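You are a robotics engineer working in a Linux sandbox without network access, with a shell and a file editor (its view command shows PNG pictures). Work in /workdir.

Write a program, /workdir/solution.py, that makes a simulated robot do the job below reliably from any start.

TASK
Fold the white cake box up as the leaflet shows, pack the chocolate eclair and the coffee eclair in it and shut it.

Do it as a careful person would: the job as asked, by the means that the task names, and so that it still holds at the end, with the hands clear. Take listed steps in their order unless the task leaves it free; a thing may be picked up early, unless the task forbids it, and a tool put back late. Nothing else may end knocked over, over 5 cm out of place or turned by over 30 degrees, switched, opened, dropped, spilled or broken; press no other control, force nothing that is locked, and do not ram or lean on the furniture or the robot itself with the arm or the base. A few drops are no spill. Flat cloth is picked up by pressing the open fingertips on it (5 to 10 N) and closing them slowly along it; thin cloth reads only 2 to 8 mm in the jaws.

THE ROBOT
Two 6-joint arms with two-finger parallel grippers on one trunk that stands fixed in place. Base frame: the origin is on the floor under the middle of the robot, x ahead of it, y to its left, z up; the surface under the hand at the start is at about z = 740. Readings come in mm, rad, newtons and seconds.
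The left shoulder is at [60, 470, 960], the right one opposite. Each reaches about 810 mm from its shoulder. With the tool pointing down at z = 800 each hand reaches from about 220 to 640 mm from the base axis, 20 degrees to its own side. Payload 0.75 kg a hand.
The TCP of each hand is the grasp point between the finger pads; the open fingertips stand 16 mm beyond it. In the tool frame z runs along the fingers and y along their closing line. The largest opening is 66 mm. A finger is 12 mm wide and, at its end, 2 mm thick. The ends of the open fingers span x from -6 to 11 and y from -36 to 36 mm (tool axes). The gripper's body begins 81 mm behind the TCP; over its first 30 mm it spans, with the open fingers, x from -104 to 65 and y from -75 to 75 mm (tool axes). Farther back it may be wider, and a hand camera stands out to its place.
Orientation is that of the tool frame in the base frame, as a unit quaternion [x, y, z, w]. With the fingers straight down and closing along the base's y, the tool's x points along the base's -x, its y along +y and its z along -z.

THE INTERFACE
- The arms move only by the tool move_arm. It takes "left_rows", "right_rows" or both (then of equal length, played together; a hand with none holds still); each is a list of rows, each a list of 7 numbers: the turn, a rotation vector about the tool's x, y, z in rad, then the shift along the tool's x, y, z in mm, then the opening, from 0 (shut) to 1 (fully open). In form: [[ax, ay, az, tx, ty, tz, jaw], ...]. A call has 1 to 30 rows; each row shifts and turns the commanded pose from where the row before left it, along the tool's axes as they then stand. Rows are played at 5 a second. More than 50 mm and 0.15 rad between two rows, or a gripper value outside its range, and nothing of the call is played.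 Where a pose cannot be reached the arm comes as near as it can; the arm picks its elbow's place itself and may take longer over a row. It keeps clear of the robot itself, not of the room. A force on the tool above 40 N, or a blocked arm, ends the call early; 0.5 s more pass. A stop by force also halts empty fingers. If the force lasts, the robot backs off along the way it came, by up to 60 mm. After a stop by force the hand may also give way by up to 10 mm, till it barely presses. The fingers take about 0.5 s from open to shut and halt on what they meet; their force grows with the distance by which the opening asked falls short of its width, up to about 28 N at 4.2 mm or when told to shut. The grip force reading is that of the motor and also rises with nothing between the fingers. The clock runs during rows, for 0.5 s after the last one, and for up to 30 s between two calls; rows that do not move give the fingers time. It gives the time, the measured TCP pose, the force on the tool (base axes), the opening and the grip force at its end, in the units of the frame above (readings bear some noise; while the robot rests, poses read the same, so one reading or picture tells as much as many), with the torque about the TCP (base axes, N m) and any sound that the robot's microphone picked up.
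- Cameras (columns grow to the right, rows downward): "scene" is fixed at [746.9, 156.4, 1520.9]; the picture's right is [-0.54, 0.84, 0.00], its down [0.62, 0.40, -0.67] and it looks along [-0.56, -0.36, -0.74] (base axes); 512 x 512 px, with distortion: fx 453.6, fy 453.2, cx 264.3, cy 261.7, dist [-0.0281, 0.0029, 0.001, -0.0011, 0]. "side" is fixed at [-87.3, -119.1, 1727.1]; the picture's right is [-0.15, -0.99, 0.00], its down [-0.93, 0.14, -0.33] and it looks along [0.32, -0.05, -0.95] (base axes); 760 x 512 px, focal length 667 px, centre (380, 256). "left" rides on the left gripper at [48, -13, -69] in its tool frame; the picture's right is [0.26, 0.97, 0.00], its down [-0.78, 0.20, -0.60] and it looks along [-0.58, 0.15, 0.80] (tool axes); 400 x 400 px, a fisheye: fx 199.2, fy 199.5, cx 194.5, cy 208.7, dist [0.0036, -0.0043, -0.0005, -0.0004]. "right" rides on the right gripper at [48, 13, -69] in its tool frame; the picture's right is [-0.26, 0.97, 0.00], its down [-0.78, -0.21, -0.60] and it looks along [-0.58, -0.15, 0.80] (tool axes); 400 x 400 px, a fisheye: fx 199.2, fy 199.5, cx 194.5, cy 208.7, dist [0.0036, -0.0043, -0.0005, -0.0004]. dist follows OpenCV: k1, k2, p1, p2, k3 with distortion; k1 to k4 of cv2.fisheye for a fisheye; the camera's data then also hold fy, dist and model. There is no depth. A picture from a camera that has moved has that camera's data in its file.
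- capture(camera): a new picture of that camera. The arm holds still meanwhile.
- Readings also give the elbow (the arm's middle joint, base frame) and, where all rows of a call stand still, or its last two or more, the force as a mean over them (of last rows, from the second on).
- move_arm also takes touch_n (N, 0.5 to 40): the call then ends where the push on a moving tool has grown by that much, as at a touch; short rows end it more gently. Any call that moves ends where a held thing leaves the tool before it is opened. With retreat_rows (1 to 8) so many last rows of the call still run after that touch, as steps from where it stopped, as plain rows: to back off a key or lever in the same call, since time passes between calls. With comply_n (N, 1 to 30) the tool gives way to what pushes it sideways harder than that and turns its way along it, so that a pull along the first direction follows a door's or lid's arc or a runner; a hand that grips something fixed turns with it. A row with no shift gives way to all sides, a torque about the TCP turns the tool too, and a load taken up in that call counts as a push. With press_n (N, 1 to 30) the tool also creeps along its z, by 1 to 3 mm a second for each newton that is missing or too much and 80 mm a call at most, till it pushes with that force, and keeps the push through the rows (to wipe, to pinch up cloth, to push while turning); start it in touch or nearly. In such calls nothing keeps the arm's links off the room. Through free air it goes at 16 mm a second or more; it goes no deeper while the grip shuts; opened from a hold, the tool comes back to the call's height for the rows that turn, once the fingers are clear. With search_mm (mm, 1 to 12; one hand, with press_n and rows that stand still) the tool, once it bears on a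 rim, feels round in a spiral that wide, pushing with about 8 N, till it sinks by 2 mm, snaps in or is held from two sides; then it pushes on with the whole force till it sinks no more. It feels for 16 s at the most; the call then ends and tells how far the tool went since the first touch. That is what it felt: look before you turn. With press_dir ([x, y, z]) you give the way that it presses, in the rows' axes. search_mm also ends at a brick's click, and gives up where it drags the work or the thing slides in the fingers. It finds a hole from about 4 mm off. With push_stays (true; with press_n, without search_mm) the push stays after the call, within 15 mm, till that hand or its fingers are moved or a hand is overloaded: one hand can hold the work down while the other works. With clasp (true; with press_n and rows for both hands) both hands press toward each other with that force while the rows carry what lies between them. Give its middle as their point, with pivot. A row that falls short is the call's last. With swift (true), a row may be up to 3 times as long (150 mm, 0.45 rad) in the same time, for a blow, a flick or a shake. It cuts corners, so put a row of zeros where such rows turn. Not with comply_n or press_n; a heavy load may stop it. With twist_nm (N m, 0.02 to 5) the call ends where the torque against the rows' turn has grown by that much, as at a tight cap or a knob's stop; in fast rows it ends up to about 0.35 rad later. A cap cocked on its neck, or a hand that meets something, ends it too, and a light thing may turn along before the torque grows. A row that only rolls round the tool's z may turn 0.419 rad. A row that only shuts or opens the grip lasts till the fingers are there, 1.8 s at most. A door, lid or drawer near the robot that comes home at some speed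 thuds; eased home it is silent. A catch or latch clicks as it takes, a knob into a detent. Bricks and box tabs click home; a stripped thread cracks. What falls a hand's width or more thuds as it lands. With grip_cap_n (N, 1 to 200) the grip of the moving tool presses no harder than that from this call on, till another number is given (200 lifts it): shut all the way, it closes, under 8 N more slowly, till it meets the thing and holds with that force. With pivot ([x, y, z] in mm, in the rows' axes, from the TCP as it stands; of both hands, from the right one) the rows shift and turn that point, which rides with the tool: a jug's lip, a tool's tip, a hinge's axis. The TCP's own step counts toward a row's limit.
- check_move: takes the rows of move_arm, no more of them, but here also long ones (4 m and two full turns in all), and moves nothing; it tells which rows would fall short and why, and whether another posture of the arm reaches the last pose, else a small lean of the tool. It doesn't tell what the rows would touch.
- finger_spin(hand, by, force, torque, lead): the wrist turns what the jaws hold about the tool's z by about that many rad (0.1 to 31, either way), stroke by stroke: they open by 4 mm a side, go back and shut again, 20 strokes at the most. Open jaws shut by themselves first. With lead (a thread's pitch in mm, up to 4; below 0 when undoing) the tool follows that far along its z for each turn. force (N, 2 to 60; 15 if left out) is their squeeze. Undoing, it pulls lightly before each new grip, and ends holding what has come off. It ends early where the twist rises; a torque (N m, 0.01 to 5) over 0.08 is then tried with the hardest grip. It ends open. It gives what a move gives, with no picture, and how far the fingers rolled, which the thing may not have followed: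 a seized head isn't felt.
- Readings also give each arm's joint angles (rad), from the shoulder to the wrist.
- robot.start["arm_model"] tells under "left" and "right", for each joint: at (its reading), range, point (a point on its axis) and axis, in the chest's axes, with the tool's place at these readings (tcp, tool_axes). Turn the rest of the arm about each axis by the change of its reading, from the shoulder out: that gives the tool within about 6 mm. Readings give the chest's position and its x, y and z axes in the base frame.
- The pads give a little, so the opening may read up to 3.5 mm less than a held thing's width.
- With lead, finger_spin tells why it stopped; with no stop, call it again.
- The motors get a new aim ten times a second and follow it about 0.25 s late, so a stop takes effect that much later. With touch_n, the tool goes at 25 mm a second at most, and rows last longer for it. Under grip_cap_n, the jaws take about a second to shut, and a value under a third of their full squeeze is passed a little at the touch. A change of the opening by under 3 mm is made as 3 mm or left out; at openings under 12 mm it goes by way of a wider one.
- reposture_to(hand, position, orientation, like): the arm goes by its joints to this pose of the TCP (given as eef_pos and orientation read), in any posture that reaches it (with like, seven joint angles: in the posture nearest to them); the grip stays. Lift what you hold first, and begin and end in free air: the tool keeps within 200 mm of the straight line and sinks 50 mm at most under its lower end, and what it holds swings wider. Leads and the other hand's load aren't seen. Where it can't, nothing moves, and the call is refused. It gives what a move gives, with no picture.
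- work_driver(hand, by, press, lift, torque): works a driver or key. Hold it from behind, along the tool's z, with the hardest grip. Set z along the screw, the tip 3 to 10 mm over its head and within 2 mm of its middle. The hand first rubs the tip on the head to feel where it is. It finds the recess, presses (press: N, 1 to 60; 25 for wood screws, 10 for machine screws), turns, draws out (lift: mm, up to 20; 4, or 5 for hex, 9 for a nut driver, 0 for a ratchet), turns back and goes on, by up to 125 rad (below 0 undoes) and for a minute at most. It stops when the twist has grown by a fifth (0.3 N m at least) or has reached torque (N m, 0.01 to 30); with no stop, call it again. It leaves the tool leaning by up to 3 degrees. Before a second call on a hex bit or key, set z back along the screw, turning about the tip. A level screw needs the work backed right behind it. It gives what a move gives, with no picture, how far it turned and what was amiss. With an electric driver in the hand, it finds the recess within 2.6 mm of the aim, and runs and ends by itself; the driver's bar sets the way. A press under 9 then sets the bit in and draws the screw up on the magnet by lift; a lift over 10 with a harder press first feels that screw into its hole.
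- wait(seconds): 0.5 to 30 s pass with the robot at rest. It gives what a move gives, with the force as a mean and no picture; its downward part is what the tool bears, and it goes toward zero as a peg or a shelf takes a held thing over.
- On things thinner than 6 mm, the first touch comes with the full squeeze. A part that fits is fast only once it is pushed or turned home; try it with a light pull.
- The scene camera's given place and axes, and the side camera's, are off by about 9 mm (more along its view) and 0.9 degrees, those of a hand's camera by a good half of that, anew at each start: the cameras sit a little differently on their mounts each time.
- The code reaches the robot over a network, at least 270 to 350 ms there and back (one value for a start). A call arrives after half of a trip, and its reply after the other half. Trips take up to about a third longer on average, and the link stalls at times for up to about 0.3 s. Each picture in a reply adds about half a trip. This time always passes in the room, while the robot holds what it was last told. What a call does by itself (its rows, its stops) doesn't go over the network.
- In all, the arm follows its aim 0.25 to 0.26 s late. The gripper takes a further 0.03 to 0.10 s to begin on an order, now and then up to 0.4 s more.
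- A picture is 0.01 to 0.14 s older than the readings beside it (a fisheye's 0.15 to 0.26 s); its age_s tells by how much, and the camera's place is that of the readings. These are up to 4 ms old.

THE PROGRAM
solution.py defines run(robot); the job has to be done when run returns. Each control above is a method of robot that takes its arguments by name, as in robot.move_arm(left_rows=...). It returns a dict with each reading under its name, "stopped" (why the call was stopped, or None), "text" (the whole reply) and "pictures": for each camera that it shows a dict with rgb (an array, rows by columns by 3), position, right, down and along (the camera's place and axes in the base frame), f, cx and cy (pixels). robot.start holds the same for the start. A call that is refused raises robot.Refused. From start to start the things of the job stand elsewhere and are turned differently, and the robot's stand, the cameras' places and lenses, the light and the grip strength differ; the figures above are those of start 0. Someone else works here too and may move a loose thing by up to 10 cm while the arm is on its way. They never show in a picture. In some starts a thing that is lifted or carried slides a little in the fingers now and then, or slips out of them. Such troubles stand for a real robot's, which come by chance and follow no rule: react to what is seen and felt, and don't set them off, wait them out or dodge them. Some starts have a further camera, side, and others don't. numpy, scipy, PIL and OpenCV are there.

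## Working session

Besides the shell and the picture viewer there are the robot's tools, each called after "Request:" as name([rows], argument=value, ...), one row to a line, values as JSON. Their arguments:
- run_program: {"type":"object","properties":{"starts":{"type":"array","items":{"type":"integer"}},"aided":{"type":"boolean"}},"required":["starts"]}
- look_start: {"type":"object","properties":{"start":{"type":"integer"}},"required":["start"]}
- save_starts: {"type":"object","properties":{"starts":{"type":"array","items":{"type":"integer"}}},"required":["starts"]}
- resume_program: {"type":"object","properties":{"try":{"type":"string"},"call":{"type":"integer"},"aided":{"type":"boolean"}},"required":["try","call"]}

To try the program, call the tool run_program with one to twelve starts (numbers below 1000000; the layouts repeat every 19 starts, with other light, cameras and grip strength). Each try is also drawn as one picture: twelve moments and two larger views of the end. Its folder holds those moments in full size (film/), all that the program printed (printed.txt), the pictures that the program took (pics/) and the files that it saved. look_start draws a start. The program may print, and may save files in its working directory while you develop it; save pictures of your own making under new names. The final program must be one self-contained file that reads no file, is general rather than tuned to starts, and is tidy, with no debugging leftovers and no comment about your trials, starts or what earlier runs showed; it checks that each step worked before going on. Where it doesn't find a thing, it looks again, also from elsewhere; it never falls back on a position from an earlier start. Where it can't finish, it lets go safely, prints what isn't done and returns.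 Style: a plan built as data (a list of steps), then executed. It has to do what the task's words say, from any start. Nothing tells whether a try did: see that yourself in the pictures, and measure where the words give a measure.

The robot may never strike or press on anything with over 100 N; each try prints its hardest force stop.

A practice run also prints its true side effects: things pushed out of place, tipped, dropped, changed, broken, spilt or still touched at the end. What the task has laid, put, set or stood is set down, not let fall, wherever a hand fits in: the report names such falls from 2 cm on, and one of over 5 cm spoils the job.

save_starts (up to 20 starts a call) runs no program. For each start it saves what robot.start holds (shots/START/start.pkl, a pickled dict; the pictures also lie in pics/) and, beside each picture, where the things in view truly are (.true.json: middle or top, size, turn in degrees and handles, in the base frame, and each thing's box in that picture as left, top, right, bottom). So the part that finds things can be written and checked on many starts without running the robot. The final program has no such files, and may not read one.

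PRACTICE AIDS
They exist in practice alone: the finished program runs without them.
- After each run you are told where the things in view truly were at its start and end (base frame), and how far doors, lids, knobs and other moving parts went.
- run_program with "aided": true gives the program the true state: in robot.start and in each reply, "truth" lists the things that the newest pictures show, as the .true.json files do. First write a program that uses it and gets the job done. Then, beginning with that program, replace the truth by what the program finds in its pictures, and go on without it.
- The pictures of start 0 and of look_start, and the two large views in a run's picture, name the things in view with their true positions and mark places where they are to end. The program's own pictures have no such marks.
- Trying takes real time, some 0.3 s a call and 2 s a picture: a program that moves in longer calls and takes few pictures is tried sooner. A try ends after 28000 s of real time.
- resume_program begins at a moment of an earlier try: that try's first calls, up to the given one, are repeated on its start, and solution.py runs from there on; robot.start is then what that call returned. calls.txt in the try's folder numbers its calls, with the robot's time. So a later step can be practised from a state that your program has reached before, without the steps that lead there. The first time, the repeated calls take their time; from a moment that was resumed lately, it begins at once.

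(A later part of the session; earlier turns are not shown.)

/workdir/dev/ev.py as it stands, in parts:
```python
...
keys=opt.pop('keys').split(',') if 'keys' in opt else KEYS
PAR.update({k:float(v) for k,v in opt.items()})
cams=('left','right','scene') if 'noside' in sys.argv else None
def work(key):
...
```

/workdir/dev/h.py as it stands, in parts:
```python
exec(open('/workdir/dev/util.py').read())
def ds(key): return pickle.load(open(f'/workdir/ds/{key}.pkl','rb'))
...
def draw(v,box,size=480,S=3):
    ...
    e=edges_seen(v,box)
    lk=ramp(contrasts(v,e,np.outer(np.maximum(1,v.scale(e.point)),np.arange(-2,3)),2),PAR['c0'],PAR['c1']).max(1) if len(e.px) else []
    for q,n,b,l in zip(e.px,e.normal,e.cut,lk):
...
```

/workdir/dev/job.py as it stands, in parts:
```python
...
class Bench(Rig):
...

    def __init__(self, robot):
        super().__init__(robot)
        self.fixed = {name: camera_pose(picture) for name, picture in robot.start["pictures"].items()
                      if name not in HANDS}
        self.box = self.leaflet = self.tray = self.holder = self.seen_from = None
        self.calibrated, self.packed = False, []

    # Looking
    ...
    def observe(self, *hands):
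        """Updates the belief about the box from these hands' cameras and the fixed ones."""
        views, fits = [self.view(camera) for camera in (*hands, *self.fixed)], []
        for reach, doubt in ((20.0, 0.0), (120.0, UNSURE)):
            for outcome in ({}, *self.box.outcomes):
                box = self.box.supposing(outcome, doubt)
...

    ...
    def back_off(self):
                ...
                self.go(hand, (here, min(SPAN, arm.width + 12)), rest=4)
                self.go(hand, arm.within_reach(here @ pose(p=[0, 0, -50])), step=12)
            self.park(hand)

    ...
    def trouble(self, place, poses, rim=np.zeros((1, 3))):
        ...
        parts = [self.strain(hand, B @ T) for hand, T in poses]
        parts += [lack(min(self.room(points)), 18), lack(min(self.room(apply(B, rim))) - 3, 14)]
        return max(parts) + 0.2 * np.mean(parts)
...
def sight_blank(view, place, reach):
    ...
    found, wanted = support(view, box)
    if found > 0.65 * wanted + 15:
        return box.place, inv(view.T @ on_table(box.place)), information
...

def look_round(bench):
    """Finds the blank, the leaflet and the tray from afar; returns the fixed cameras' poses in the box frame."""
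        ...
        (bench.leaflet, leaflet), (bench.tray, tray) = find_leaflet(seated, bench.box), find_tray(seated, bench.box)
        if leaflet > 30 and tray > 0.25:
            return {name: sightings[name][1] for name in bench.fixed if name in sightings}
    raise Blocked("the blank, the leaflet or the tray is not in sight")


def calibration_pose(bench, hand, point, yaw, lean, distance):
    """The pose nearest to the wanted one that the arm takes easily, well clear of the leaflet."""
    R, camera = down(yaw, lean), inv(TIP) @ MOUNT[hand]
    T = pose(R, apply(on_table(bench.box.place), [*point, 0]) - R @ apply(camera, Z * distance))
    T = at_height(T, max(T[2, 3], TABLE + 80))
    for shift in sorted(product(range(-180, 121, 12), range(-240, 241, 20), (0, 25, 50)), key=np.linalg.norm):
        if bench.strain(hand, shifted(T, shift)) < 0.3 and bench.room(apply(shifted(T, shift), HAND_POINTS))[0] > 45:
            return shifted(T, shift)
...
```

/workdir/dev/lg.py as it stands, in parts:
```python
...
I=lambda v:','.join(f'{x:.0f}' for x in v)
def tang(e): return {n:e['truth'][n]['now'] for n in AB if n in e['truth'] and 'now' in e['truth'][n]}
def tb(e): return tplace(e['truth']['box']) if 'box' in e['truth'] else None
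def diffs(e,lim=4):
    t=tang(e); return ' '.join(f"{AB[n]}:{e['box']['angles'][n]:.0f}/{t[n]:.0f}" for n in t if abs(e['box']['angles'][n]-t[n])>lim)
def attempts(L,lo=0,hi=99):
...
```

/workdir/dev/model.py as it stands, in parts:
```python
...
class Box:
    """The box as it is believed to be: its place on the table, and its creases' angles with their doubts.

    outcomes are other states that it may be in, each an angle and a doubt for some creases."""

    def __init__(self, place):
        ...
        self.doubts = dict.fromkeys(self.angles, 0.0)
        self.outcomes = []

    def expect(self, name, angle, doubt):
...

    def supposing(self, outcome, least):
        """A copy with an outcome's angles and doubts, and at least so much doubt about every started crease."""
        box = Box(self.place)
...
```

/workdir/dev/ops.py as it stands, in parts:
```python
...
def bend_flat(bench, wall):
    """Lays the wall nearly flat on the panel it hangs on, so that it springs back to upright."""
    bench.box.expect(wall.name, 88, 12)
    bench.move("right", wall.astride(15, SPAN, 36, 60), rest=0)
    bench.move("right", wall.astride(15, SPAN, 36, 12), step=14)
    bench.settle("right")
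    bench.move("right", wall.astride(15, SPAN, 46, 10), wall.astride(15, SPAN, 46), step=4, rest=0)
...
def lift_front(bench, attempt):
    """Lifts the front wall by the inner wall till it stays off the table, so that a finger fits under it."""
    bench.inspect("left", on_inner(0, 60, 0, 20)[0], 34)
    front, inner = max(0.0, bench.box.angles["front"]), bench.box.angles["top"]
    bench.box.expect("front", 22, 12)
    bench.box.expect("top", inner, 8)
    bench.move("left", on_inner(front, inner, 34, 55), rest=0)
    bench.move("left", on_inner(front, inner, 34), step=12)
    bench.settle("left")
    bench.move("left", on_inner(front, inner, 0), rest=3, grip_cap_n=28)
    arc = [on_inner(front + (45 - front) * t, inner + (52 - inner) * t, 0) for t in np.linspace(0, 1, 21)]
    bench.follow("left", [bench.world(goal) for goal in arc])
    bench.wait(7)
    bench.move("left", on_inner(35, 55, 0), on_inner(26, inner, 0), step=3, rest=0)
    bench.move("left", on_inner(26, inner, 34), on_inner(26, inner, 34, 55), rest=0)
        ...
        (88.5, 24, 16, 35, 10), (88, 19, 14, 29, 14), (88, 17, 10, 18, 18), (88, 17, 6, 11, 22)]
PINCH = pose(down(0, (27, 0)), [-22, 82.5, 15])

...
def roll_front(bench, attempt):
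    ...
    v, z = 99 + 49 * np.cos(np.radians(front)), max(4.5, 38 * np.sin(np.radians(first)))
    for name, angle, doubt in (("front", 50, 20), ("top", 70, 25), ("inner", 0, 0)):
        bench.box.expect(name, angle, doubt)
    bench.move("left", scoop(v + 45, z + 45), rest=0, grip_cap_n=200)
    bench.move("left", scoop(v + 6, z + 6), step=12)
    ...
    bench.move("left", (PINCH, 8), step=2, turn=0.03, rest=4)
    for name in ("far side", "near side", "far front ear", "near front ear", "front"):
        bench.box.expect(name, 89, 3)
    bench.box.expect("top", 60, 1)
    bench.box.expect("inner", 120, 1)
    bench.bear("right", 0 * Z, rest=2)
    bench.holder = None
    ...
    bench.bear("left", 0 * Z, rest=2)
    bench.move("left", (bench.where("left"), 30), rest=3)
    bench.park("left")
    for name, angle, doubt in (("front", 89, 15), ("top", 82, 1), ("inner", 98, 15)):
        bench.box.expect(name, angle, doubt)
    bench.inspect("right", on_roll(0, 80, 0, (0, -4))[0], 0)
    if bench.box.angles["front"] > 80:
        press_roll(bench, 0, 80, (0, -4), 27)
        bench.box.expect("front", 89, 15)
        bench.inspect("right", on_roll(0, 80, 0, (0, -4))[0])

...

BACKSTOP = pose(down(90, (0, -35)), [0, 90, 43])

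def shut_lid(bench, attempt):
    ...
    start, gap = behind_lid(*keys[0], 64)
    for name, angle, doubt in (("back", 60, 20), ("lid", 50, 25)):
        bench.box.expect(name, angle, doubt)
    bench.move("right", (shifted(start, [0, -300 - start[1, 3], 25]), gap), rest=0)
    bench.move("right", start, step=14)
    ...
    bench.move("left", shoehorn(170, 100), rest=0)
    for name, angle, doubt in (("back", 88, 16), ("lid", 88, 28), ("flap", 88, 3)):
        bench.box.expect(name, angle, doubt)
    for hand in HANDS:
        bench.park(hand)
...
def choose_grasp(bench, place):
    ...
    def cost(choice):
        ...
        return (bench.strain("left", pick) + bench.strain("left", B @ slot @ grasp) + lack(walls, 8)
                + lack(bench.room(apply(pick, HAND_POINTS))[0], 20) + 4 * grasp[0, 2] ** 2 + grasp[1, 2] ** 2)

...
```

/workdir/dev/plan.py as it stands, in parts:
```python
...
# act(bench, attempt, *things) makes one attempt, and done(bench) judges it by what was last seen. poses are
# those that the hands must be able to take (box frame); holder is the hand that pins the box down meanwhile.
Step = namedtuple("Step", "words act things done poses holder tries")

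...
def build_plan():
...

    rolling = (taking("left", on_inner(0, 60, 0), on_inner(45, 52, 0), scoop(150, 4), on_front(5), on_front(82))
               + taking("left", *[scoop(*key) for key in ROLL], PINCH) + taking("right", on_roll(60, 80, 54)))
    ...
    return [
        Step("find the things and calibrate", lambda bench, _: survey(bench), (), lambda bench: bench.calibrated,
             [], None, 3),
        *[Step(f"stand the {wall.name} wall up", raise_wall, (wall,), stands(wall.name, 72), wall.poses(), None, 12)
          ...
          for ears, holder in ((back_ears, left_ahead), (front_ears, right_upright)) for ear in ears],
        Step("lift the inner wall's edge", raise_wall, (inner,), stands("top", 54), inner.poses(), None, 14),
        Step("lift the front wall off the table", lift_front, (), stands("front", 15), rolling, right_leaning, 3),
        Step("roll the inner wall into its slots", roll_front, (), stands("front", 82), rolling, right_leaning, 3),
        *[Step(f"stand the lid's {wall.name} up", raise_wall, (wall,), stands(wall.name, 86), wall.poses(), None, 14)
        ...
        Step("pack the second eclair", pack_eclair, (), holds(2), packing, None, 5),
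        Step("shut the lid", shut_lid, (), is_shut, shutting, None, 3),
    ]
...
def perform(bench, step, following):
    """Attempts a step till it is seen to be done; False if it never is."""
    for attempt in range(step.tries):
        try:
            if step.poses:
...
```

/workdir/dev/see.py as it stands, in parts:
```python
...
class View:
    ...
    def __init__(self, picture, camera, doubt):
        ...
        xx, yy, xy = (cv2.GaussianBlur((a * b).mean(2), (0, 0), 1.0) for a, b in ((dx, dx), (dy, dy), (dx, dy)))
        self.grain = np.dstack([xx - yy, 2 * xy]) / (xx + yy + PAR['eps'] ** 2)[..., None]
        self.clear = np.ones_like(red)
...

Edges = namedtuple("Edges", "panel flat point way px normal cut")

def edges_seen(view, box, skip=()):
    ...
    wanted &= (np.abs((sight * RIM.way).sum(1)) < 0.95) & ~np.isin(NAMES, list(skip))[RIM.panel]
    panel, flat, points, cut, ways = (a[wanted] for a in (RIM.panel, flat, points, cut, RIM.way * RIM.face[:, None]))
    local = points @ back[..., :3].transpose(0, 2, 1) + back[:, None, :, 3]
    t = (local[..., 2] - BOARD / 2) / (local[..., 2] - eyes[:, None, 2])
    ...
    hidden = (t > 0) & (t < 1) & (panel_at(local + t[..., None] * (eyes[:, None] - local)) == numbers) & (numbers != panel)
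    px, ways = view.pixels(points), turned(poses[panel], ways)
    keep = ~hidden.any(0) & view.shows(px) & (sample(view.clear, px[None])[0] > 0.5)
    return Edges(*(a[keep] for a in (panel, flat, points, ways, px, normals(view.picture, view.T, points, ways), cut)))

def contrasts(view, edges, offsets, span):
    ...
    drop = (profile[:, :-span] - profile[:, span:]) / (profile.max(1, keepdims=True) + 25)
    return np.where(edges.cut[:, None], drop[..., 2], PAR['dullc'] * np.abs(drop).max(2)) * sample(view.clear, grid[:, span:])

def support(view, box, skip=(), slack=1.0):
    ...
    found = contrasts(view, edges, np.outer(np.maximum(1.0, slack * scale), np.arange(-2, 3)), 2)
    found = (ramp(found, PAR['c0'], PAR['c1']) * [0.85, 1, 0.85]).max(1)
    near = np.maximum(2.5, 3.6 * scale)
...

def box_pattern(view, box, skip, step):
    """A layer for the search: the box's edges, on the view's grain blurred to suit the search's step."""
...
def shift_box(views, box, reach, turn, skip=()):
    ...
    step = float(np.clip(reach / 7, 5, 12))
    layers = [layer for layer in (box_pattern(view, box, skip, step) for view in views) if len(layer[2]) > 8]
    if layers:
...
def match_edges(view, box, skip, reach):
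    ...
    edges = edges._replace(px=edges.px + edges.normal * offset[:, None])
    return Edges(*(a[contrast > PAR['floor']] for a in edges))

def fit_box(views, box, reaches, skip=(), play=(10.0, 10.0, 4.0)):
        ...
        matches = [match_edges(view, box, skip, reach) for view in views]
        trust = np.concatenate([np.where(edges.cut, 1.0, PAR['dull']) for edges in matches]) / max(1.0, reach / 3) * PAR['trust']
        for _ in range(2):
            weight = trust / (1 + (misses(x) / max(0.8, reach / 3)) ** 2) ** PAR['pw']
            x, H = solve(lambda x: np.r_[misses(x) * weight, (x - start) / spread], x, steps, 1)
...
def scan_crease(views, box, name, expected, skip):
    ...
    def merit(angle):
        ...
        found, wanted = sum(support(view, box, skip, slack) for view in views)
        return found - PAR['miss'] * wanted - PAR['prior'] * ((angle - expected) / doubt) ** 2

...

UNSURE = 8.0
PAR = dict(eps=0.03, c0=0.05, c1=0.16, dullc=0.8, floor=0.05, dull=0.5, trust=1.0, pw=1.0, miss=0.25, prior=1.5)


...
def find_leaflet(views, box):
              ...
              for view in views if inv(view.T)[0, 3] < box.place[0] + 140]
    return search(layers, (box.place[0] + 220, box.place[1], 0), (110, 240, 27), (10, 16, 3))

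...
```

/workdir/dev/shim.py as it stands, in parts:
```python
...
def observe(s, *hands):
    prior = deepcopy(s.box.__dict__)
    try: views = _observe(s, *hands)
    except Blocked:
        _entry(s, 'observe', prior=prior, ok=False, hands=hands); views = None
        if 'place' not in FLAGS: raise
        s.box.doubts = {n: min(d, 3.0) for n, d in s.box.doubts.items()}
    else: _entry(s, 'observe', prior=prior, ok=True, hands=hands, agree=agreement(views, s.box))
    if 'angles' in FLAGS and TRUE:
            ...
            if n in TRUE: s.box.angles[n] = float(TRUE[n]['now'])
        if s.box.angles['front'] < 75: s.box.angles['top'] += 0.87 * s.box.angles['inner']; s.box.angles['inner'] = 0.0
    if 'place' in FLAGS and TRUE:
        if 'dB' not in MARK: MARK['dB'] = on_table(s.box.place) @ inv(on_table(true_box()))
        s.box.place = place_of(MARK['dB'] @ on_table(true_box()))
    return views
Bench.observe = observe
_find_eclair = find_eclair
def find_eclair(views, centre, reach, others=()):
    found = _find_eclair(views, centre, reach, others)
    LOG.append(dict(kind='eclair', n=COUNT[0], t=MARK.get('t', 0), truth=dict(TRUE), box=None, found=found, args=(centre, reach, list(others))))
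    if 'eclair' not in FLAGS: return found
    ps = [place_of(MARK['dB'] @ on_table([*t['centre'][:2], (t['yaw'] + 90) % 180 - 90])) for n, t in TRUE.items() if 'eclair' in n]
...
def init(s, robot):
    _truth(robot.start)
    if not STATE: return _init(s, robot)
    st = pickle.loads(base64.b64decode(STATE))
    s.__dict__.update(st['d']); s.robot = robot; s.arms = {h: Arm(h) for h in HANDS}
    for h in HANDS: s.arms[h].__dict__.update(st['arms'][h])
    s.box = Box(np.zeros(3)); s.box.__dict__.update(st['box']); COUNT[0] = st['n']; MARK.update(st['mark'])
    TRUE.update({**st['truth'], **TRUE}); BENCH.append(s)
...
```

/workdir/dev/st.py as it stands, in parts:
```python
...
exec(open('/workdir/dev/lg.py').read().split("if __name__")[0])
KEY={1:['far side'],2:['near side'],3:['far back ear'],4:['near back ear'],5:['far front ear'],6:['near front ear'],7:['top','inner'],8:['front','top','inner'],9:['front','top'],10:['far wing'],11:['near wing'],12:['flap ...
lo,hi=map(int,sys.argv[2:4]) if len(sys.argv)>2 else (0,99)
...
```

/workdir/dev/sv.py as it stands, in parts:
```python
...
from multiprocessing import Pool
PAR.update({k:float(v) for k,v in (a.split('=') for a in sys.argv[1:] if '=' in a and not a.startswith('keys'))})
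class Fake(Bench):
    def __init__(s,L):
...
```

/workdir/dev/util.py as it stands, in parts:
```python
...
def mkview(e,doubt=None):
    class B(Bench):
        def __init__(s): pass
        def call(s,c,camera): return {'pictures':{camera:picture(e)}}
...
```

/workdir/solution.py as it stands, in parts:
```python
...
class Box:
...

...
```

```bash
cd /workdir/dev && cat > /tmp/e1.py <<'EOF'
import sys; sys.path.insert(0,'/workdir/dev')
from ed import *
# inline parameters
rep('see',"PAR['eps'] ** 2","0.03 ** 2")
rep('see',"PAR['dullc']","0.8")
rep('see',"PAR['c0'], PAR['c1']","0.05, 0.16")
rep('see',"PAR['floor']","0.05")
rep('see',"PAR['dull']) for edges in matches]) / max(1.0, reach / 3) * PAR['trust']","0.5) for edges in matches]) / max(1.0, reach / 3)")
rep('see'," ** PAR['pw']","")
rep('see',"PAR['miss']","0.25")
rep('see',"PAR['prior']","1.5")
rep('see',"PAR = dict(eps=0.03, c0=0.05, c1=0.16, dullc=0.8, floor=0.05, dull=0.5, trust=1.0, pw=1.0, miss=0.25, prior=1.5)\n","")
rep('job',"UNSURE = 8.0\n","")
rep('h',"PAR['c0'],PAR['c1']",".05,.16")
rep('ev',"PAR.update({k:float(v) for k,v in opt.items()})\n","")
rep('sv',"PAR.update({k:float(v) for k,v in (a.split('=') for a in sys.argv[1:] if '=' in a and not a.startswith('keys'))})\n","")
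func('see','box_pattern','''
def box_layers(view, box, skip, step):
    """Layers for the search: the box's edges on the view's grain, and for coarse steps its board on what is white."""
    edges = edges_seen(view, box, skip)
    if len(edges.px) < 9:
        return []
    edges = Edges(*(a[::1 + len(edges.px) // 130] for a in edges))
    B = inv(on_table(box.place))
    points, ways = apply(B, edges.point), edges.way @ B[:3, :3].T

    def weights(yaw):
        x, y = normals(view.picture, view.T @ on_table([*box.place[:2], yaw]), points, ways).T
        return np.column_stack([x * x - y * y, 2 * x * y]).ravel()

    blur = 0.45 * step * view.scale(on_table(box.place)[:3, 3])
    layers = [(view, cv2.GaussianBlur(view.grain * view.clear[..., None], (0, 0), blur), points, weights)]
    if step > 6:
        within = apply(B, edges.point - 10 * edges.out)
        layers.append((view, view.white * view.clear, within, np.full(len(within), 0.3)))
    return layers
''')
rep('see',"layers = [layer for layer in (box_pattern(view, box, skip, step) for view in views) if len(layer[2]) > 8]","layers = [layer for view in views for layer in box_layers(view, box, skip, step)]")
rep('see','"panel flat point way px normal cut"','"panel flat point way out px normal cut"')
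rep('see',"""    panel, flat, points, cut, ways = (a[wanted] for a in (RIM.panel, flat, points, cut, RIM.way * RIM.face[:, None]))
""","""    panel, flat, points, cut = (a[wanted] for a in (RIM.panel, flat, points, cut))
    ways, outs = (turned(poses[panel], a[wanted]) for a in (RIM.way * RIM.face[:, None], RIM.out))
""")
rep('see',"""    px, ways = view.pixels(points), turned(poses[panel], ways)
""","""    px = view.pixels(points)
""")
rep('see',"""    return Edges(*(a[keep] for a in (panel, flat, points, ways, px, normals(view.picture, view.T, points, ways), cut)))""",
"""    normal = normals(view.picture, view.T, points, ways)
    return Edges(*(a[keep] for a in (panel, flat, points, ways, outs, px, normal, cut)))""")
EOF
python /tmp/e1.py && cat > sb.py <<'EOF'
# wide search of the blank in the start pictures
import os; os.environ['OMP_NUM_THREADS']='1'; os.environ['OPENBLAS_NUM_THREADS']='1'
exec(open('/workdir/dev/h.py').read()); cv2.setNumThreads(1)
from multiprocessing import Pool
def startviews(s):
    st=start(s)
    class R: start=st; Refused=Exception
    b=Bench(R); b.call=lambda c,camera: st
    return b,{n:b.view(n,(0.08,20.) if n in HANDS else (0.02,10.)) for n in st['pictures']}
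def work(s):
    b,V=startviews(s); t=tplace(truth(s)['white cake box']); out=f'{s} {t}'
    for n,v in V.items():
        r=sight_blank(v,USUAL_PLACE,230.)
        out+=f' {n}:'+('-' if r is None else f'{np.linalg.norm((r[0]-t)[:2]):.0f}')
    return out
if __name__=='__main__':
    with Pool(2) as p:
        for r in p.imap(work,sorted(int(os.path.basename(d)) for d in glob.glob('/workdir/shots/*'))): print(r)
EOF
nproc; ls /workdir/shots | wc -l; time python sb.py
```

```text
2
19
0 [ 302. -275.    3.] scene:10 right:4 left:7 side:3
1 [317. -82. -15.] scene:- right:10 left:26 side:6
2 [ 349. -236.    3.] scene:8 right:4 left:3 side:2
3 [ 362. -198.  -11.] scene:8 right:2 left:11 side:9
4 [ 461. -240.  -16.] scene:7 right:5 left:19 side:9
5 [ 456. -298.    4.] scene:24 right:6 left:- side:2
6 [345. -47. -16.] scene:16 right:6 left:41 side:10
7 [ 360. -211.   -3.] scene:13 right:11 left:- side:7
8 [ 379. -308.    7.] scene:6 right:2 left:16 side:13
9 [ 343. -146.  -11.] scene:7 right:3 left:12 side:8
10 [ 360. -146.  -14.] scene:24 right:3 left:11 side:15
11 [ 358. -158.  -16.] scene:13 right:7 left:18 side:12
12 [284. -47.   7.] scene:6 right:7 left:- side:-
13 [326. -93. -14.] scene:14 right:8 left:2 side:8
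14 [ 400. -194.   -5.] scene:14 right:17 left:8 side:7
15 [ 467. -165.   -8.] scene:4 right:13 left:- side:25
16 [ 436. -211.    4.] scene:4 right:4 left:- side:15
17 [ 385. -240.  -13.] scene:12 right:7 left:22 side:6
18 [ 349. -184.   10.] scene:12 right:9 left:4 side:15
real	0m22.328s
user	0m42.265s
sys	0m0.558s
```

```bash
cd /workdir/dev && cat > /tmp/t.py <<'EOF'
exec(open('/workdir/dev/sb.py').read().split("if __name__")[0])
ims=[]
for s,n in ((1,'scene'),(12,'side'),(5,'scene')):
    b,V=startviews(s); t=tplace(truth(s)['white cake box']); v=V[n]
    box=Box(USUAL_PLACE); shift_box([v],box,230,38); print(box.place,t)
    fit_box([v], box, (12, 6, 3, 2), play=(60.0, 60.0, 10.0)); print(support(v,box))
    ims.append(draw(v,box,900))
sheet(ims,3,500)
EOF
python /tmp/t.py
```

```text
[329. -82. -16.] [317. -82. -15.]
[61.6 73.8]
[585. -26.  40.] [284. -47.   7.]
[ 30.7 196.7]
[ 405.  -294.     5.3] [ 456. -298.    4.]
[145.2 151.2]
```

View /workdir/v/m.png

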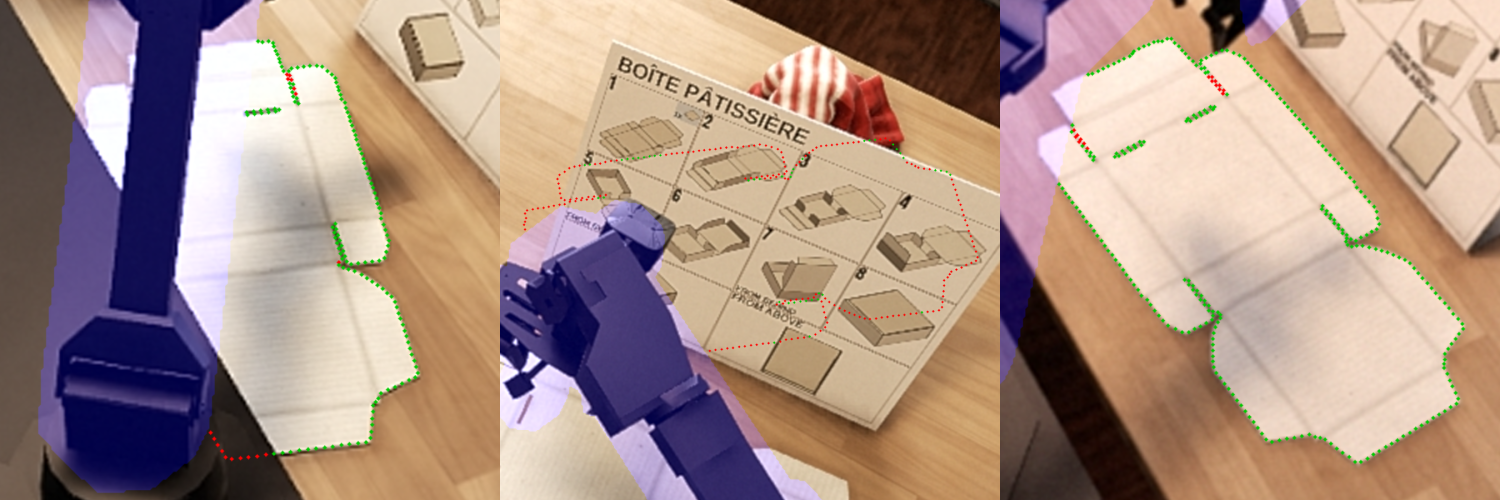

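```bash
cd /workdir/dev && cat > /tmp/e2.py <<'EOF'
import sys; sys.path.insert(0,'/workdir/dev')
from ed import *
func('job','    __init__','''
    def __init__(self, robot):
        super().__init__(robot)
        self.cameras, self.fixed = [name for name in robot.start["pictures"] if name not in HANDS], {}
        self.box = self.leaflet = self.tray = self.holder = self.seen_from = None
        self.calibrated, self.packed = False, []
''')
func('job','    view','''
    def view(self, camera, rough=False):
        """A new picture; rough where the camera's pose is still to be found."""
        picture = self.call("capture", camera=camera)["pictures"][camera]
        if camera in HANDS:
            view = View(picture, self.arms[camera].camera(), (0.08, 20.0) if rough else (0.003, 1.0))
        else:
            view = View(picture, camera_pose(picture), (0.02, 10.0)) if rough else View(picture, self.fixed[camera], (0.004, 4.0))
        view.clear = view.outside([body for hand, arm in self.arms.items()
                                   for body in arm.bodies()[:2 if hand == camera else None]])
        return view
''')
func('job','    room','''
    def from_leaflet(self, points):
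        """How far the nearest of the points stays from the leaflet."""
        x, y, z = apply(inv(on_table(self.leaflet)), points).T
        return np.max([LEAFLET_LEAN * z - x, np.abs(y) - LEAFLET_HALF, z - LEAFLET_TOP], 0).min()

    def room(self, points):
        """How far the nearest of the points stays from the leaflet and from the tray with its eclairs."""
        x, y, z = apply(inv(on_table(self.tray)), points).T
        return min(self.from_leaflet(points), np.max([np.abs(x) - TRAY_HALF[0], np.abs(y) - TRAY_HALF[1], z - 27], 0).min())
''')
rep('job',"lack(min(self.room(points)), 18), lack(min(self.room(apply(B, rim))) - 3, 14)","lack(self.room(points), 18), lack(self.room(apply(B, rim)) - 3, 14)")
rep('job',"bench.room(apply(shifted(T, shift), HAND_POINTS))[0]","bench.from_leaflet(apply(shifted(T, shift), HAND_POINTS))")
rep('ops',"bench.room(apply(pick, HAND_POINTS))[0]","bench.from_leaflet(apply(pick, HAND_POINTS))")
rep('job',"found > 0.65 * wanted + 15","found > 0.6 * wanted + 13")
func('job','look_round','''
def lookouts(bench):
    """Takes the hands to one lookout after another."""
    for lookout in LOOKOUTS:
        for hand in HANDS:
            bench.travel(hand, lookout[hand], SPAN, rest=3)
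        yield


def look_round(bench):
    """Finds the blank and the leaflet roughly, from afar."""
    for _ in lookouts(bench):
        bench.box, seated = None, []
        for view in [bench.view(name, rough=True) for name in (*bench.cameras, *HANDS)]:
            sighting = sight_blank(view, USUAL_PLACE, 230.0)
            if sighting:
                bench.box = bench.box or Box(sighting[0])
                view.T = inv(on_table(bench.box.place) @ sighting[1])
                seated.append(view)
        if seated:
            bench.leaflet, likeness = find_leaflet(seated, bench.box)
            if likeness > 30:
                return
    raise Blocked("the blank or the leaflet is not in sight")
''')
func('job','survey','''
def calibrate_arms(bench):
    """Looks at the flat blank from several poses of each hand, and fits the arms' errors and the blank's place."""
    mounts, shots = {}, []
    for hand in HANDS[::-1]:
        for way in CALIBRATION_VIEWS[hand]:
            bench.travel(hand, calibration_pose(bench, hand, *way), SPAN, 75, rest=3)
            shots.append((hand, bench.arms[hand].q, bench.view(hand, rough=True)))
        bench.park(hand)
        mounts[hand] = fit_mount(hand, [view.picture for name, _, view in shots if name == hand])
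    arms, place = {hand: (np.zeros(6), MOUNT[hand] @ twist(mounts[hand][0])) for hand in HANDS}, bench.box.place
    for reach, needed in ((70.0, 1), (24.0, 1), (12.0, 4)):
        sightings = []
        for hand, q, view in shots:
            view.T = inv(forward(hand, q + arms[hand][0]) @ arms[hand][1])
            sighting = sight_blank(view, place, reach)
            sightings += [(hand, q, *sighting[1:])] if sighting else []
        if min(sum(name == hand for name, *_ in sightings) for hand in HANDS) < needed:
            raise Blocked("a hand's camera saw too little of the blank")
        arms, place = calibrate(mounts, sightings, place)
    for hand, arm in bench.arms.items():
        arm.offsets, arm.mount = arms[hand]
        arm.rebase()
    bench.box, bench.fixed = Box(place), {}
    bench.observe(*HANDS)
    if np.linalg.norm(bench.box.place - place) > 12:
        raise Blocked("the blank was moved meanwhile")
    bench.box = Box(place)


def survey(bench, attempt):
    """Finds the things, and calibrates both arms and all cameras on the flat blank."""
    look_round(bench)
    calibrate_arms(bench)
    for _ in lookouts(bench):
        for name in set(bench.cameras) - set(bench.fixed):
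            sighting = sight_blank(bench.view(name, rough=True), bench.box.place, 48.0)
            if sighting:
                bench.fixed[name] = on_table(bench.box.place) @ sighting[1]
        views = [bench.view(name) for name in (*HANDS, *bench.fixed)]
        (bench.leaflet, leaflet), (bench.tray, tray) = find_leaflet(views, bench.box), find_tray(views, bench.box)
        bench.calibrated = leaflet > 30 and tray > 0.25
        if bench.calibrated:
            return
''')
rep('plan','lambda bench, _: survey(bench), (), lambda bench: bench.calibrated,\n             [], None, 3)','survey, (), lambda bench: bench.calibrated, [], None, 3)')
rep('see',"""    return search(layers, (box.place[0] + 220, box.place[1], 0), (110, 240, 27), (10, 16, 3))""",
"""    return search(layers, (box.place[0] + 220, box.place[1], 0), (110, 240, 27), (10, 16, 3)) if layers else (None, 0.0)""")
EOF
python /tmp/e2.py; python - <<'EOF'
exec(open('/workdir/dev/util.py').read())
for s in (0,1,5): print(truth(s)['cake box leaflet'], [ (n,t['centre'],t['yaw']) for n,t in truth(s).items() if 'eclair' in n or 'tray' in n])
print(list(truth(0)))
EOF
```

```text
{'name': 'cake box leaflet', 'centre': [586.0, -262.0, 873.0], 'size': [420.0, 193.0, 265.0], 'yaw': -87.0, 'tilt': 0, 'foot_top_z': [740.0, 1005.0], 'box': [-17, 151, 139, 327]} [('chocolate eclair', [295.0, 131.0, 756.0], -162.0), ('coffee eclair', [222.0, 108.0, 756.0], -162.0), ('small baking tray', [258.0, 120.0, 745.0], -162.0)]
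{'name': 'cake box leaflet', 'centre': [633.0, -140.0, 873.0], 'size': [420.0, 193.0, 265.0], 'yaw': -88.0, 'tilt': 0, 'foot_top_z': [740.0, 1005.0], 'box': [-21, 206, 117, 326]} [('chocolate eclair', [384.0, 335.0, 756.0], -143.0), ('coffee eclair', [324.0, 289.0, 756.0], -143.0)]Traceback (most recent call last):
  File "<stdin>", line 2, in <module>
KeyError: 'cake box leaflet'
```

```bash
cd /workdir/dev && cat > /tmp/e3.py <<'EOF'
import sys; sys.path.insert(0,'/workdir/dev')
from ed import *
rep('job',"""    bench.box, bench.fixed = Box(place), {}
    bench.observe(*HANDS)
    if np.linalg.norm(bench.box.place - place) > 12:
        raise Blocked("the blank was moved meanwhile")
    bench.box = Box(place)
""","""    bench.box, bench.fixed = Box(place), {}
""")
rep('job',"""        bench.calibrated = leaflet > 30 and tray > 0.25
        if bench.calibrated:
            return
""","""        if leaflet > 30 and tray > 0.25:
            break
    else:
        raise Blocked("the leaflet or the tray is not in sight")
    bench.travel("right", calibration_pose(bench, "right", *CALIBRATION_VIEWS["right"][0]), SPAN, rest=3)
    sighting = sight_blank(bench.view("right"), bench.box.place, 24.0)
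    if not sighting or np.linalg.norm(sighting[0] - bench.box.place) > 7:
        raise Blocked("the blank was moved meanwhile")
    bench.calibrated = True
""")
# ops: the inner wall's angle is now the total of its two creases
rep('ops','on_inner(0, 60, 0, 20)','on_inner(0, 64, 0, 20)')
rep('ops','inner + (52 - inner) * t','inner + (56 - inner) * t')
rep('ops','on_inner(35, 55, 0)','on_inner(35, 59, 0)')
rep('plan','on_inner(0, 60, 0), on_inner(45, 52, 0)','on_inner(0, 64, 0), on_inner(45, 56, 0)')
rep('plan','stands("top", 54)','stands("top", 57)')
rep('ops','''    bench.box.expect("top", inner, 8)
''','''    bench.box.expect("top", inner, 8)
    bench.box.expect("near side", bench.box.angles["near side"] - 3, 8)
''')
rep('ops','''    bench.box.expect(wall.name, 88, 12)
''','''    bench.box.expect(wall.name, 88, 12)
    if wall.name == "near wing":
        bench.box.expect("far wing", 92, 8)
''')
# shim
rep('shim','''    try: views = _observe(s, *hands)
    except Blocked:
        _entry(s, 'observe', prior=prior, ok=False, hands=hands); views = None
''','''    AGREE.clear(); t0 = _time.process_time()
    try: _observe(s, *hands)
    except Blocked:
        _entry(s, 'observe', prior=prior, ok=False, hands=hands, agree=list(AGREE))
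''')
rep('shim',"agree=agreement(views, s.box))","agree=list(AGREE))")
rep('shim',"""        if s.box.angles['front'] < 75: s.box.angles['top'] += 0.87 * s.box.angles['inner']; s.box.angles['inner'] = 0.0
""","""        if 'inner' in TRUE and 'top' in TRUE: s.box.angles['top'] += float(TRUE['inner']['now'])
""")
rep('shim',"""    return views
Bench.observe = observe
""","""Bench.observe = observe
AGREE = []
_track = track_box
def track_box(*a):
    r = _track(*a); AGREE.append((int(r[0]), int(r[1]))); return r
""")
rep('shim',"""    if not STATE: return _init(s, robot)
""","""    if not STATE:
        _init(s, robot)
        if 'noside' in FLAGS or ('halfside' in FLAGS and int(abs(robot.start['left_eef_pos'][0]) * 10) % 2): s.cameras = [c for c in s.cameras if c != 'side']
        return
""")
rep('shim',"""s.box.__dict__.update(st['box']); COUNT""","""s.box.__dict__.update(st['box']); s.box.angles['top'] += s.box.angles.pop('inner', 0); s.box.doubts.pop('inner', 0); s.cameras = list(s.fixed); COUNT""")
rep('shim',"""    if 'place' in FLAGS and TRUE:
        if 'dB' not in MARK: MARK['dB'] = on_table(s.box.place) @ inv(on_table(true_box()))
""","""    if TRUE and 'dB' not in MARK: MARK['dB'] = on_table(s.box.place) @ inv(on_table(true_box()))
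    if 'place' in FLAGS and TRUE:
""")
rep('lg',"""def tang(e): return {n:e['truth'][n]['now'] for n in AB if n in e['truth'] and 'now' in e['truth'][n]}""",
"""def tang(e):
    t={n:e['truth'][n]['now'] for n in AB if n in e['truth'] and 'now' in e['truth'][n]}; i=t.pop('inner',0)
    if 'top' in t: t['top']+=i
    return t""")
rep('st',"7:['top','inner'],8:['front','top','inner']","7:['top'],8:['front','top']")
rep('util',"return b.view(e['cam'],doubt)","return b.view(e['cam'],bool(doubt))")
rep('sb',"b.view(n,(0.08,20.) if n in HANDS else (0.02,10.))","b.view(n,True)")
EOF
python /tmp/e3.py; sed -n 8,20p lg.py; python lg.py 74.4 561 640
```

```text
    return t
def tb(e): return tplace(e['truth']['box']) if 'box' in e['truth'] else None
def diffs(e,lim=4):
    t=tang(e); return ' '.join(f"{AB[n]}:{e['box']['angles'][n]:.0f}/{t[n]:.0f}" for n in t if abs(e['box']['angles'][n]-t[n])>lim)
def attempts(L,lo=0,hi=99):
    said={};dB=None;line='';worst=0;step=0
    for e in L:
        if e['kind']=='attempt':
            step=e['step'];line=f"[{e['n']}] {e['t']:.0f}s {e['step']}.{e['attempt']} {e['words'][:26]}";worst=0;stops=0
        if e['kind']=='move' and e['r'].get('stopped') and line: stops+=1
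        if e['kind']=='observe' and e['ok'] and tb(e) is not None:
            if dB is None: dB=on_table(e['box']['place'])@inv(on_table(tb(e)))
            d=e['box']['place']-place_of(dB@on_table(tb(e))); worst=max(worst,np.hypot(d[0],d[1])+abs(d[2])*1.5)
561 act:1884    
561 attempt stand the lid's far wing up 
```

```bash
cd /workdir/dev && python lg.py 73.4 560 600 | cut -c1-200; echo; python lg.py 70.12 750 785 | cut -c1-200
```

```text
560 OBS ('right',) (286, 31)  2,-0,-0 fs:94/90 ns:94/90 top:60/161
561 press_roll:1432 r 59,78,65 e-1,-2,-3 w0 F-11,-11,4 top=161   
562 settle:508 r 60,81,67 e-0,1,-1 w0 F-11,-11,1    
563 press_roll:1434 r 61,82,56 e1,2,2 w0 F3,2,4    
564 press_roll:1435 r 59,80,49 e-1,0,-5 w0 F4,2,28    
565 press_roll:1436 r 59,79,48 e-1,-1,-6 w0 F6,6,1    
566 press_roll:1437 r 59,79,75 e-1,-1,0 w0 F0,0,-7    
567 roll_front:1464 r 60,52,111 e0,2,1 w0 F13,12,-4    
570 OBS ('right',) (254, 29)  2,1,-0 fs:94/90 ns:94/90 top:93/162
571 press_roll:1432 r 60,78,69 e0,0,1 w0 F-12,-12,3    
572 press_roll:1434 r 61,79,56 e1,1,2 w0 F1,3,4    
573 press_roll:1435 r 59,78,48 e-1,-0,-6 w0 F8,5,27    
574 press_roll:1436 r 59,78,49 e-1,-0,-5 w0 F-2,-3,-0    
575 press_roll:1437 r 60,79,74 e-0,1,-1 w0 F-1,-2,-7    
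576 roll_front:1464 r 61,51,112 e1,1,2 w0 F12,12,-4 top=164   
579 OBS ('right',) (263, 31)  3,1,-0 fs:94/90 ns:93/90 top:89/164
580 press_roll:1432 r 58,81,70 e-2,-1,2 w0 F-12,-13,3    
581 settle:508 r 61,82,68 e1,-0,0 w0 F-14,-13,2    
582 press_roll:1434 r 61,83,55 e1,1,1 w0 F3,2,4    
583 press_roll:1435 r 61,82,49 e1,-0,-5 w0 F1,-1,30    
584 press_roll:1436 l -15,80,22 e6,-2,7 w16 F1,-3,9 r 59,82,50 e-1,-0,-4 w0 F-8,-7,3 top=166   
585 press_roll:1437 l -15,80,22 e6,-2,7 w15 F0,-3,9 r 62,83,74 e2,1,-1 w0 F4,4,-7    
586 roll_front:1469 r 34,-38,116 e4,2,1 w0 F11,8,-3    
587 roll_front:1470 l -16,74,15 e4,2,-0 w30 F-1,-0,5 r 34,-48,115 e3,2,0 w0 F11,8,-5 top=153 359,-132,-5  
588 park:1005 l -16,67,106 e2,5,-9 w30 F2,-4,-7 top=148 bk=2 lid=2 358,-122,-5 t14 
589 anchor:439   t14 
590 park:1005 r 6,-82,116 e2,1,1 w0 F7,5,-3 fs=85 ns=83 ffe=83 nfe=82 fr=51 top=128 bk=0 lid=-0 390,-101,-6  
591 park:1005    
592 anchor:439    
593 inspect:967 r -29,34,116 e-1,-2,1 w0 F-4,-9,1 top=107   
596 OBS ('right',) (365, 174)  3,30,0 fs:90/85 ns:90/83 ffe:88/83 nfe:89/82 fr:94/51 top:82/107
597 inspect:967 r -1,79,114 e-1,-1,-1 w0 F-11,-21,-2    
600 OBS ('right',) (425, 64)  0,-1,0 fs:90/85 top:101/107
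600 acted  

752 OBS ('right',) None FAILED -0,-1,0 top:60/160
753 press_roll:1428 r 58,78,67 e-2,-2,-1 w0 F-10,-9,3    
754 settle:508 r 61,81,68 e1,1,0 w0 F-10,-9,2    
755 settle:508    
756 press_roll:1430 r 59,81,54 e-1,1,0 w0 F-0,0,3    
757 press_roll:1431 r 59,78,51 e-1,-1,-3 w0 F-0,-2,30 top=162 345,-150,-5  
758 press_roll:1432 r 59,78,51 e-1,-1,-3 w0 F5,3,2    
759 press_roll:1433 r 59,78,75 e-1,-1,-0 w0 F2,1,-8    
760 roll_front:1458 r 61,48,108 e1,-1,-2 w0 F11,10,-4    
763 OBS ('right',) None FAILED -0,-1,0 top:94/163
764 press_roll:1428 r 60,78,69 e-0,-0,1 w0 F-8,-8,3    
765 press_roll:1430 r 60,79,55 e-0,1,1 w0 F0,0,4 top=164   
766 press_roll:1431 r 59,79,51 e-1,1,-3 w0 F1,-1,29    
767 press_roll:1432 r 59,79,51 e-1,1,-3 w0 F6,5,3    
768 press_roll:1433 r 59,79,73 e-1,1,-2 w0 F2,2,-7    
769 roll_front:1458 r 60,50,109 e0,0,-1 w0 F11,10,-5    
772 OBS ('right',) None FAILED 0,0,0 top:89/165
773 press_roll:1428 r 59,82,68 e-1,0,-0 w0 F-9,-9,4 fs=89 ns=89 top=165   
774 press_roll:1430 r 59,81,53 e-1,-1,-1 w0 F-2,-2,4    
775 press_roll:1431 r 59,82,53 e-1,-0,-1 w0 F-6,-7,33    
776 press_roll:1432 r 59,82,53 e-1,0,-1 w0 F7,5,6    
777 press_roll:1433 r 60,82,74 e-0,0,-1 w0 F5,4,-6    
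778 roll_front:1463 r 32,-42,114 e2,-2,-1 w0 F8,5,-4    
779 roll_front:1464 l -19,72,13 e-1,1,-2 w30 F2,-4,4 top=154 343,-140,-4  
780 park:1005 l -19,67,103 e-5,6,-12 w30 F2,-2,-8 top=152 lid=2 339,-130,-5 t14 
781 anchor:439 l -20,67,102 e-0,-0,-0 w30 F6,-16,-1   t14 
782 park:1005 fs=83 ns=83 nfe=83 nbe=77 top=130 lid=-0 382,-67,-3  
783 park:1005    
784 anchor:439    
785 inspect:967 r -31,-3,114 e-1,1,-1 w0 F-7,-12,0 fr=58 top=106   
```

```bash
cd /workdir/dev && cat > /tmp/e4.py <<'EOF'
import sys; sys.path.insert(0,'/workdir/dev')
from ed import *
rep('model','''its creases' angles with their doubts.

    outcomes are other states that it may be in, each an angle and a doubt for some creases."""''','''its creases' angles with their doubts."""''')
rep('model',"        self.outcomes = []\n","")
rep('model','"""A copy with an outcome\'s angles and doubts, and','"""A copy with an outcome (an angle and a doubt for some creases), and')
rep('job',"self.calibrated, self.packed = False, []","self.calibrated, self.packed, self.outcomes = False, [], []")
rep('job',"*self.box.outcomes","*self.outcomes")
rep('job','"""Updates the belief about the box from these hands\' cameras and the fixed ones."""','"""Updates the belief about the box from these hands\' cameras and the fixed ones, trying each outcome."""')
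rep('job',"""                self.go(hand, arm.within_reach(here @ pose(p=[0, 0, -50])), step=12)
""","""                self.go(hand, arm.within_reach(here @ pose(p=[0, 0, -15])), (arm.within_reach(here @ pose(p=[0, 0, -30])), SPAN),
                        arm.within_reach(here @ pose(p=[0, 0, -50])), step=8)
""")
rep('ops','''    for name, angle, doubt in (("front", 50, 20), ("top", 70, 25), ("inner", 0, 0)):
        bench.box.expect(name, angle, doubt)
''','''    bench.box.expect("front", 35, 12)
    bench.box.expect("top", 68, 8)
''')
rep('ops','''    for name in ("far side", "near side", "far front ear", "near front ear", "front"):
        bench.box.expect(name, 89, 3)
    bench.box.expect("top", 60, 1)
    bench.box.expect("inner", 120, 1)
''','''    bench.box = bench.box.supposing({**LATCHED, "top": (166, 6)})
''')
rep('ops','''    bench.move("left", (bench.where("left"), 30), rest=3)
    bench.park("left")
    for name, angle, doubt in (("front", 89, 15), ("top", 82, 1), ("inner", 98, 15)):
        bench.box.expect(name, angle, doubt)
''','''    bench.move("left", (shifted(bench.where("left"), 6 * Y), SPAN), rest=6)
    bench.park("left")
''')
rep('ops','''        bench.box.expect("front", 89, 15)
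''','')
rep('ops','''PINCH = pose(''','''LATCHED = {"top": (178, 3), **dict.fromkeys(("front", "far side", "near side", "far front ear", "near front ear"), (89, 3))}
SPRUNG = {"top": (98, 14), "front": (52, 10), **dict.fromkeys(("far side", "near side", "far front ear", "near front ear"), (82, 6))}
PINCH = pose(''')
rep('ops','''    for name, angle, doubt in (("back", 60, 20), ("lid", 50, 25)):
        bench.box.expect(name, angle, doubt)
''','')
rep('ops','''    for name, angle, doubt in (("back", 88, 16), ("lid", 88, 28), ("flap", 88, 3)):
        bench.box.expect(name, angle, doubt)
''','')
rep('ops','''BACKSTOP = pose(''','''SHUT = {"back": (88, 2), "lid": (86, 8), "flap": (88, 4), "far wing": (90, 2), "near wing": (90, 2)}
AJAR = {"back": (58, 10), "lid": (30, 14), "flap": (60, 8)}
BACKSTOP = pose(''')
rep('model','def supposing(self, outcome, least):','def supposing(self, outcome, least=0.0):')
rep('plan','''holder is the hand that pins the box down meanwhile.
Step = namedtuple("Step", "words act things done poses holder tries")''','''holder is the hand that pins the box down meanwhile;
# outcomes are the states that an attempt may leave the box in.
Step = namedtuple("Step", "words act things done poses holder tries outcomes", defaults=[()])''')
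rep('plan','stands("front", 82), rolling, right_leaning, 3)','stands("front", 82), rolling, right_leaning, 4,\n             (LATCHED, SPRUNG))')
rep('plan','is_shut, shutting, None, 3)','is_shut, shutting, None, 4, (SHUT, AJAR))')
rep('plan','''    for attempt in range(step.tries):
''','''    bench.outcomes = step.outcomes
    for attempt in range(step.tries):
''')
EOF
python /tmp/e4.py; cat > ec.py <<'EOF'
# eclair pictures from logs
exec(open('/workdir/dev/h.py').read())
def eclair_cases(keys):
    out=[]
    for key in keys:
        L=load(key); st=[e for e in L if e['kind']=='attempt']; dB=pickle.loads(st[-1]['state'])['mark'].get('dB',np.eye(4)); seen=set()
        for i,e in enumerate(L):
            if e['kind']=='eclair':
                p=[x for x in L[:i] if x['kind']=='pic'][-1]
                if p['n'] in seen: continue
                seen.add(p['n'])
                tr={n.split()[0]:np.r_[place_of(dB@on_table([*t['centre'][:2],(t['yaw']+90)%180-90])),t['centre'][2]] for n,t in p['truth'].items() if 'eclair' in n}
                fn=[s.split(':')[0] for s in p['stack'] if s.split(':')[0] not in('call','view')][0]
                out.append(dict(key=key,p=p,args=e['args'],tr=tr,fn=fn))
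    return out
def top(v,c,h=90,s=2.2,z=16):
    return rectify(v.picture,v.T@on_table([c[0],c[1],0]),-h,h,-h,h,s,z)
if __name__=='__main__':
    C=eclair_cases(['70.2','70.7','70.12','70.5']); pickle.dump(C,open('/workdir/ds/eclair.pk','wb'))
    for c in C: print(c['key'],c['p']['n'],c['fn'],end=' ; ')
    ims=[picture(c['p'])['rgb'][:,:,::-1] for c in C if c['key'] in('70.12','70.2')]
    sheet(ims[:12],4,400)
EOF
python ec.py
```

```text
Traceback (most recent call last):
  File "/workdir/dev/ec.py", line 22, in <module>
    sheet(ims[:12],4,400)
    ~~~~~^^^^^^^^^^^^^^^^
  File "<string>", line 33, in sheet
ValueError: need at least one array to concatenate
```

View /workdir/v/m.png

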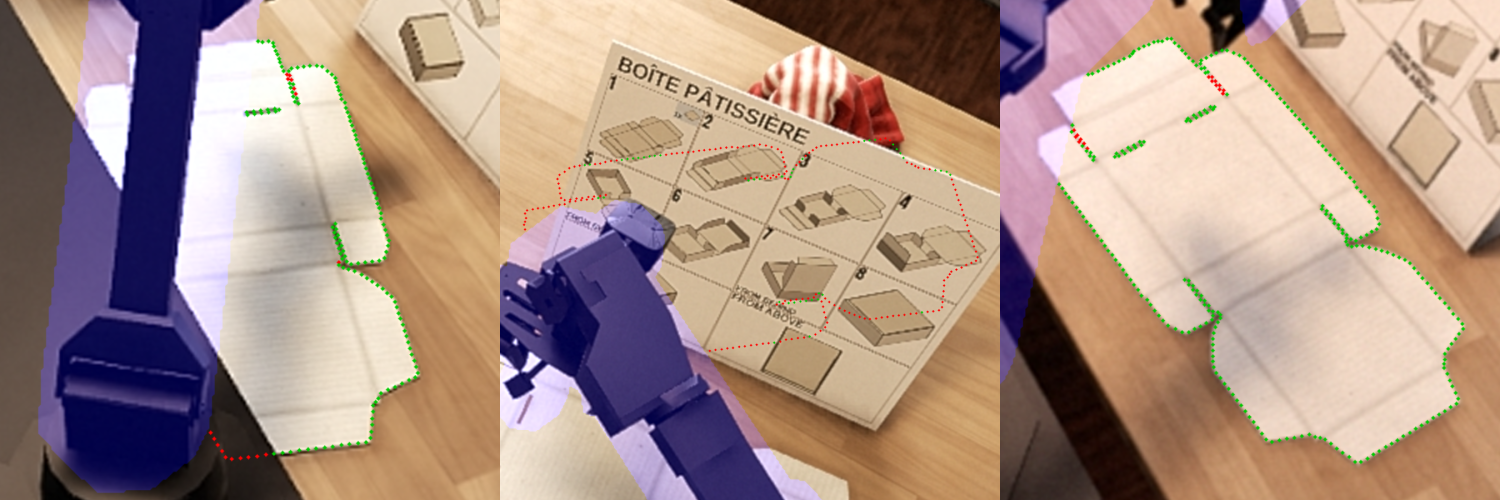

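```bash
cd /workdir/dev && cat > ec.py <<'EOF'
# eclair pictures from logs
exec(open('/workdir/dev/h.py').read())
def eclair_cases(keys):
    out=[]
    for key in keys:
        L=load(key); st=[e for e in L if e['kind']=='attempt']; dB=pickle.loads(st[-1]['state'])['mark'].get('dB',np.eye(4))
        for p in L:
            if p['kind']=='pic':
                fn=[s.split(':')[0] for s in p['stack'] if s.split(':')[0] not in('call','view','<listcomp>')][0]
                if fn not in('count_packed','find_loose_eclair','pack_eclair','aim_at_eclair'): continue
                tr={n.split()[0]:np.r_[place_of(dB@on_table([*t['centre'][:2],(t['yaw']+90)%180-90])),t['centre'][2]] for n,t in p['truth'].items() if 'eclair' in n}
                out.append(dict(key=key,p={k:v for k,v in p.items() if k!='truth'},tr=tr,fn=fn))
    return out
def top(v,c,h=90,s=2.2,z=16):
    return rectify(v.picture,v.T@on_table([c[0],c[1],0]),-h,h,-h,h,s,z)
if __name__=='__main__':
    C=eclair_cases(['70.2','70.7','70.12','70.5']); pickle.dump(C,open('/workdir/ds/eclair.pk','wb'))
    for c in C: print(c['key'],c['p']['n'],c['fn'][:5],end=' ; ')
    ims=[picture(c['p'])['rgb'][:,:,::-1] for c in C if c['key'] in('70.12','70.2')]
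    sheet(ims[:4]+ims[-8:],4,400)
EOF
python ec.py
```

```text
70.2 869 find_ ; 70.2 871 pack_ ; 70.2 892 count ; 70.2 895 find_ ; 70.2 897 pack_ ; 70.2 900 pack_ ; 70.2 903 pack_ ; 70.2 927 count ; 70.7 1018 find_ ; 70.7 1021 pack_ ; 70.7 1039 count ; 70.7 1042 find_ ; 70.7 1045 pack_ ; 70.7 1067 count ; 70.12 1287 find_ ; 70.12 1289 pack_ ; 70.12 1299 find_ ; 70.12 1301 pack_ ; 70.12 1311 find_ ; 70.12 1313 pack_ ; 70.12 1323 find_ ; 70.12 1325 pack_ ; 70.12 1335 find_ ; 70.12 1337 pack_ ; 70.12 1351 find_ ; 70.12 1353 pack_ ; 70.12 1363 find_ ; 70.12 1365 pack_ ; 70.12 1375 find_ ; 70.12 1377 pack_ ; 70.12 1387 find_ ; 70.12 1389 pack_ ; 70.12 1399 find_ ; 70.12 1401 pack_ ; 70.5 1187 find_ ; 70.5 1190 pack_ ; 70.5 1211 count ; 70.5 1214 find_ ; 70.5 1216 pack_ ; 70.5 1236 count ; 
```

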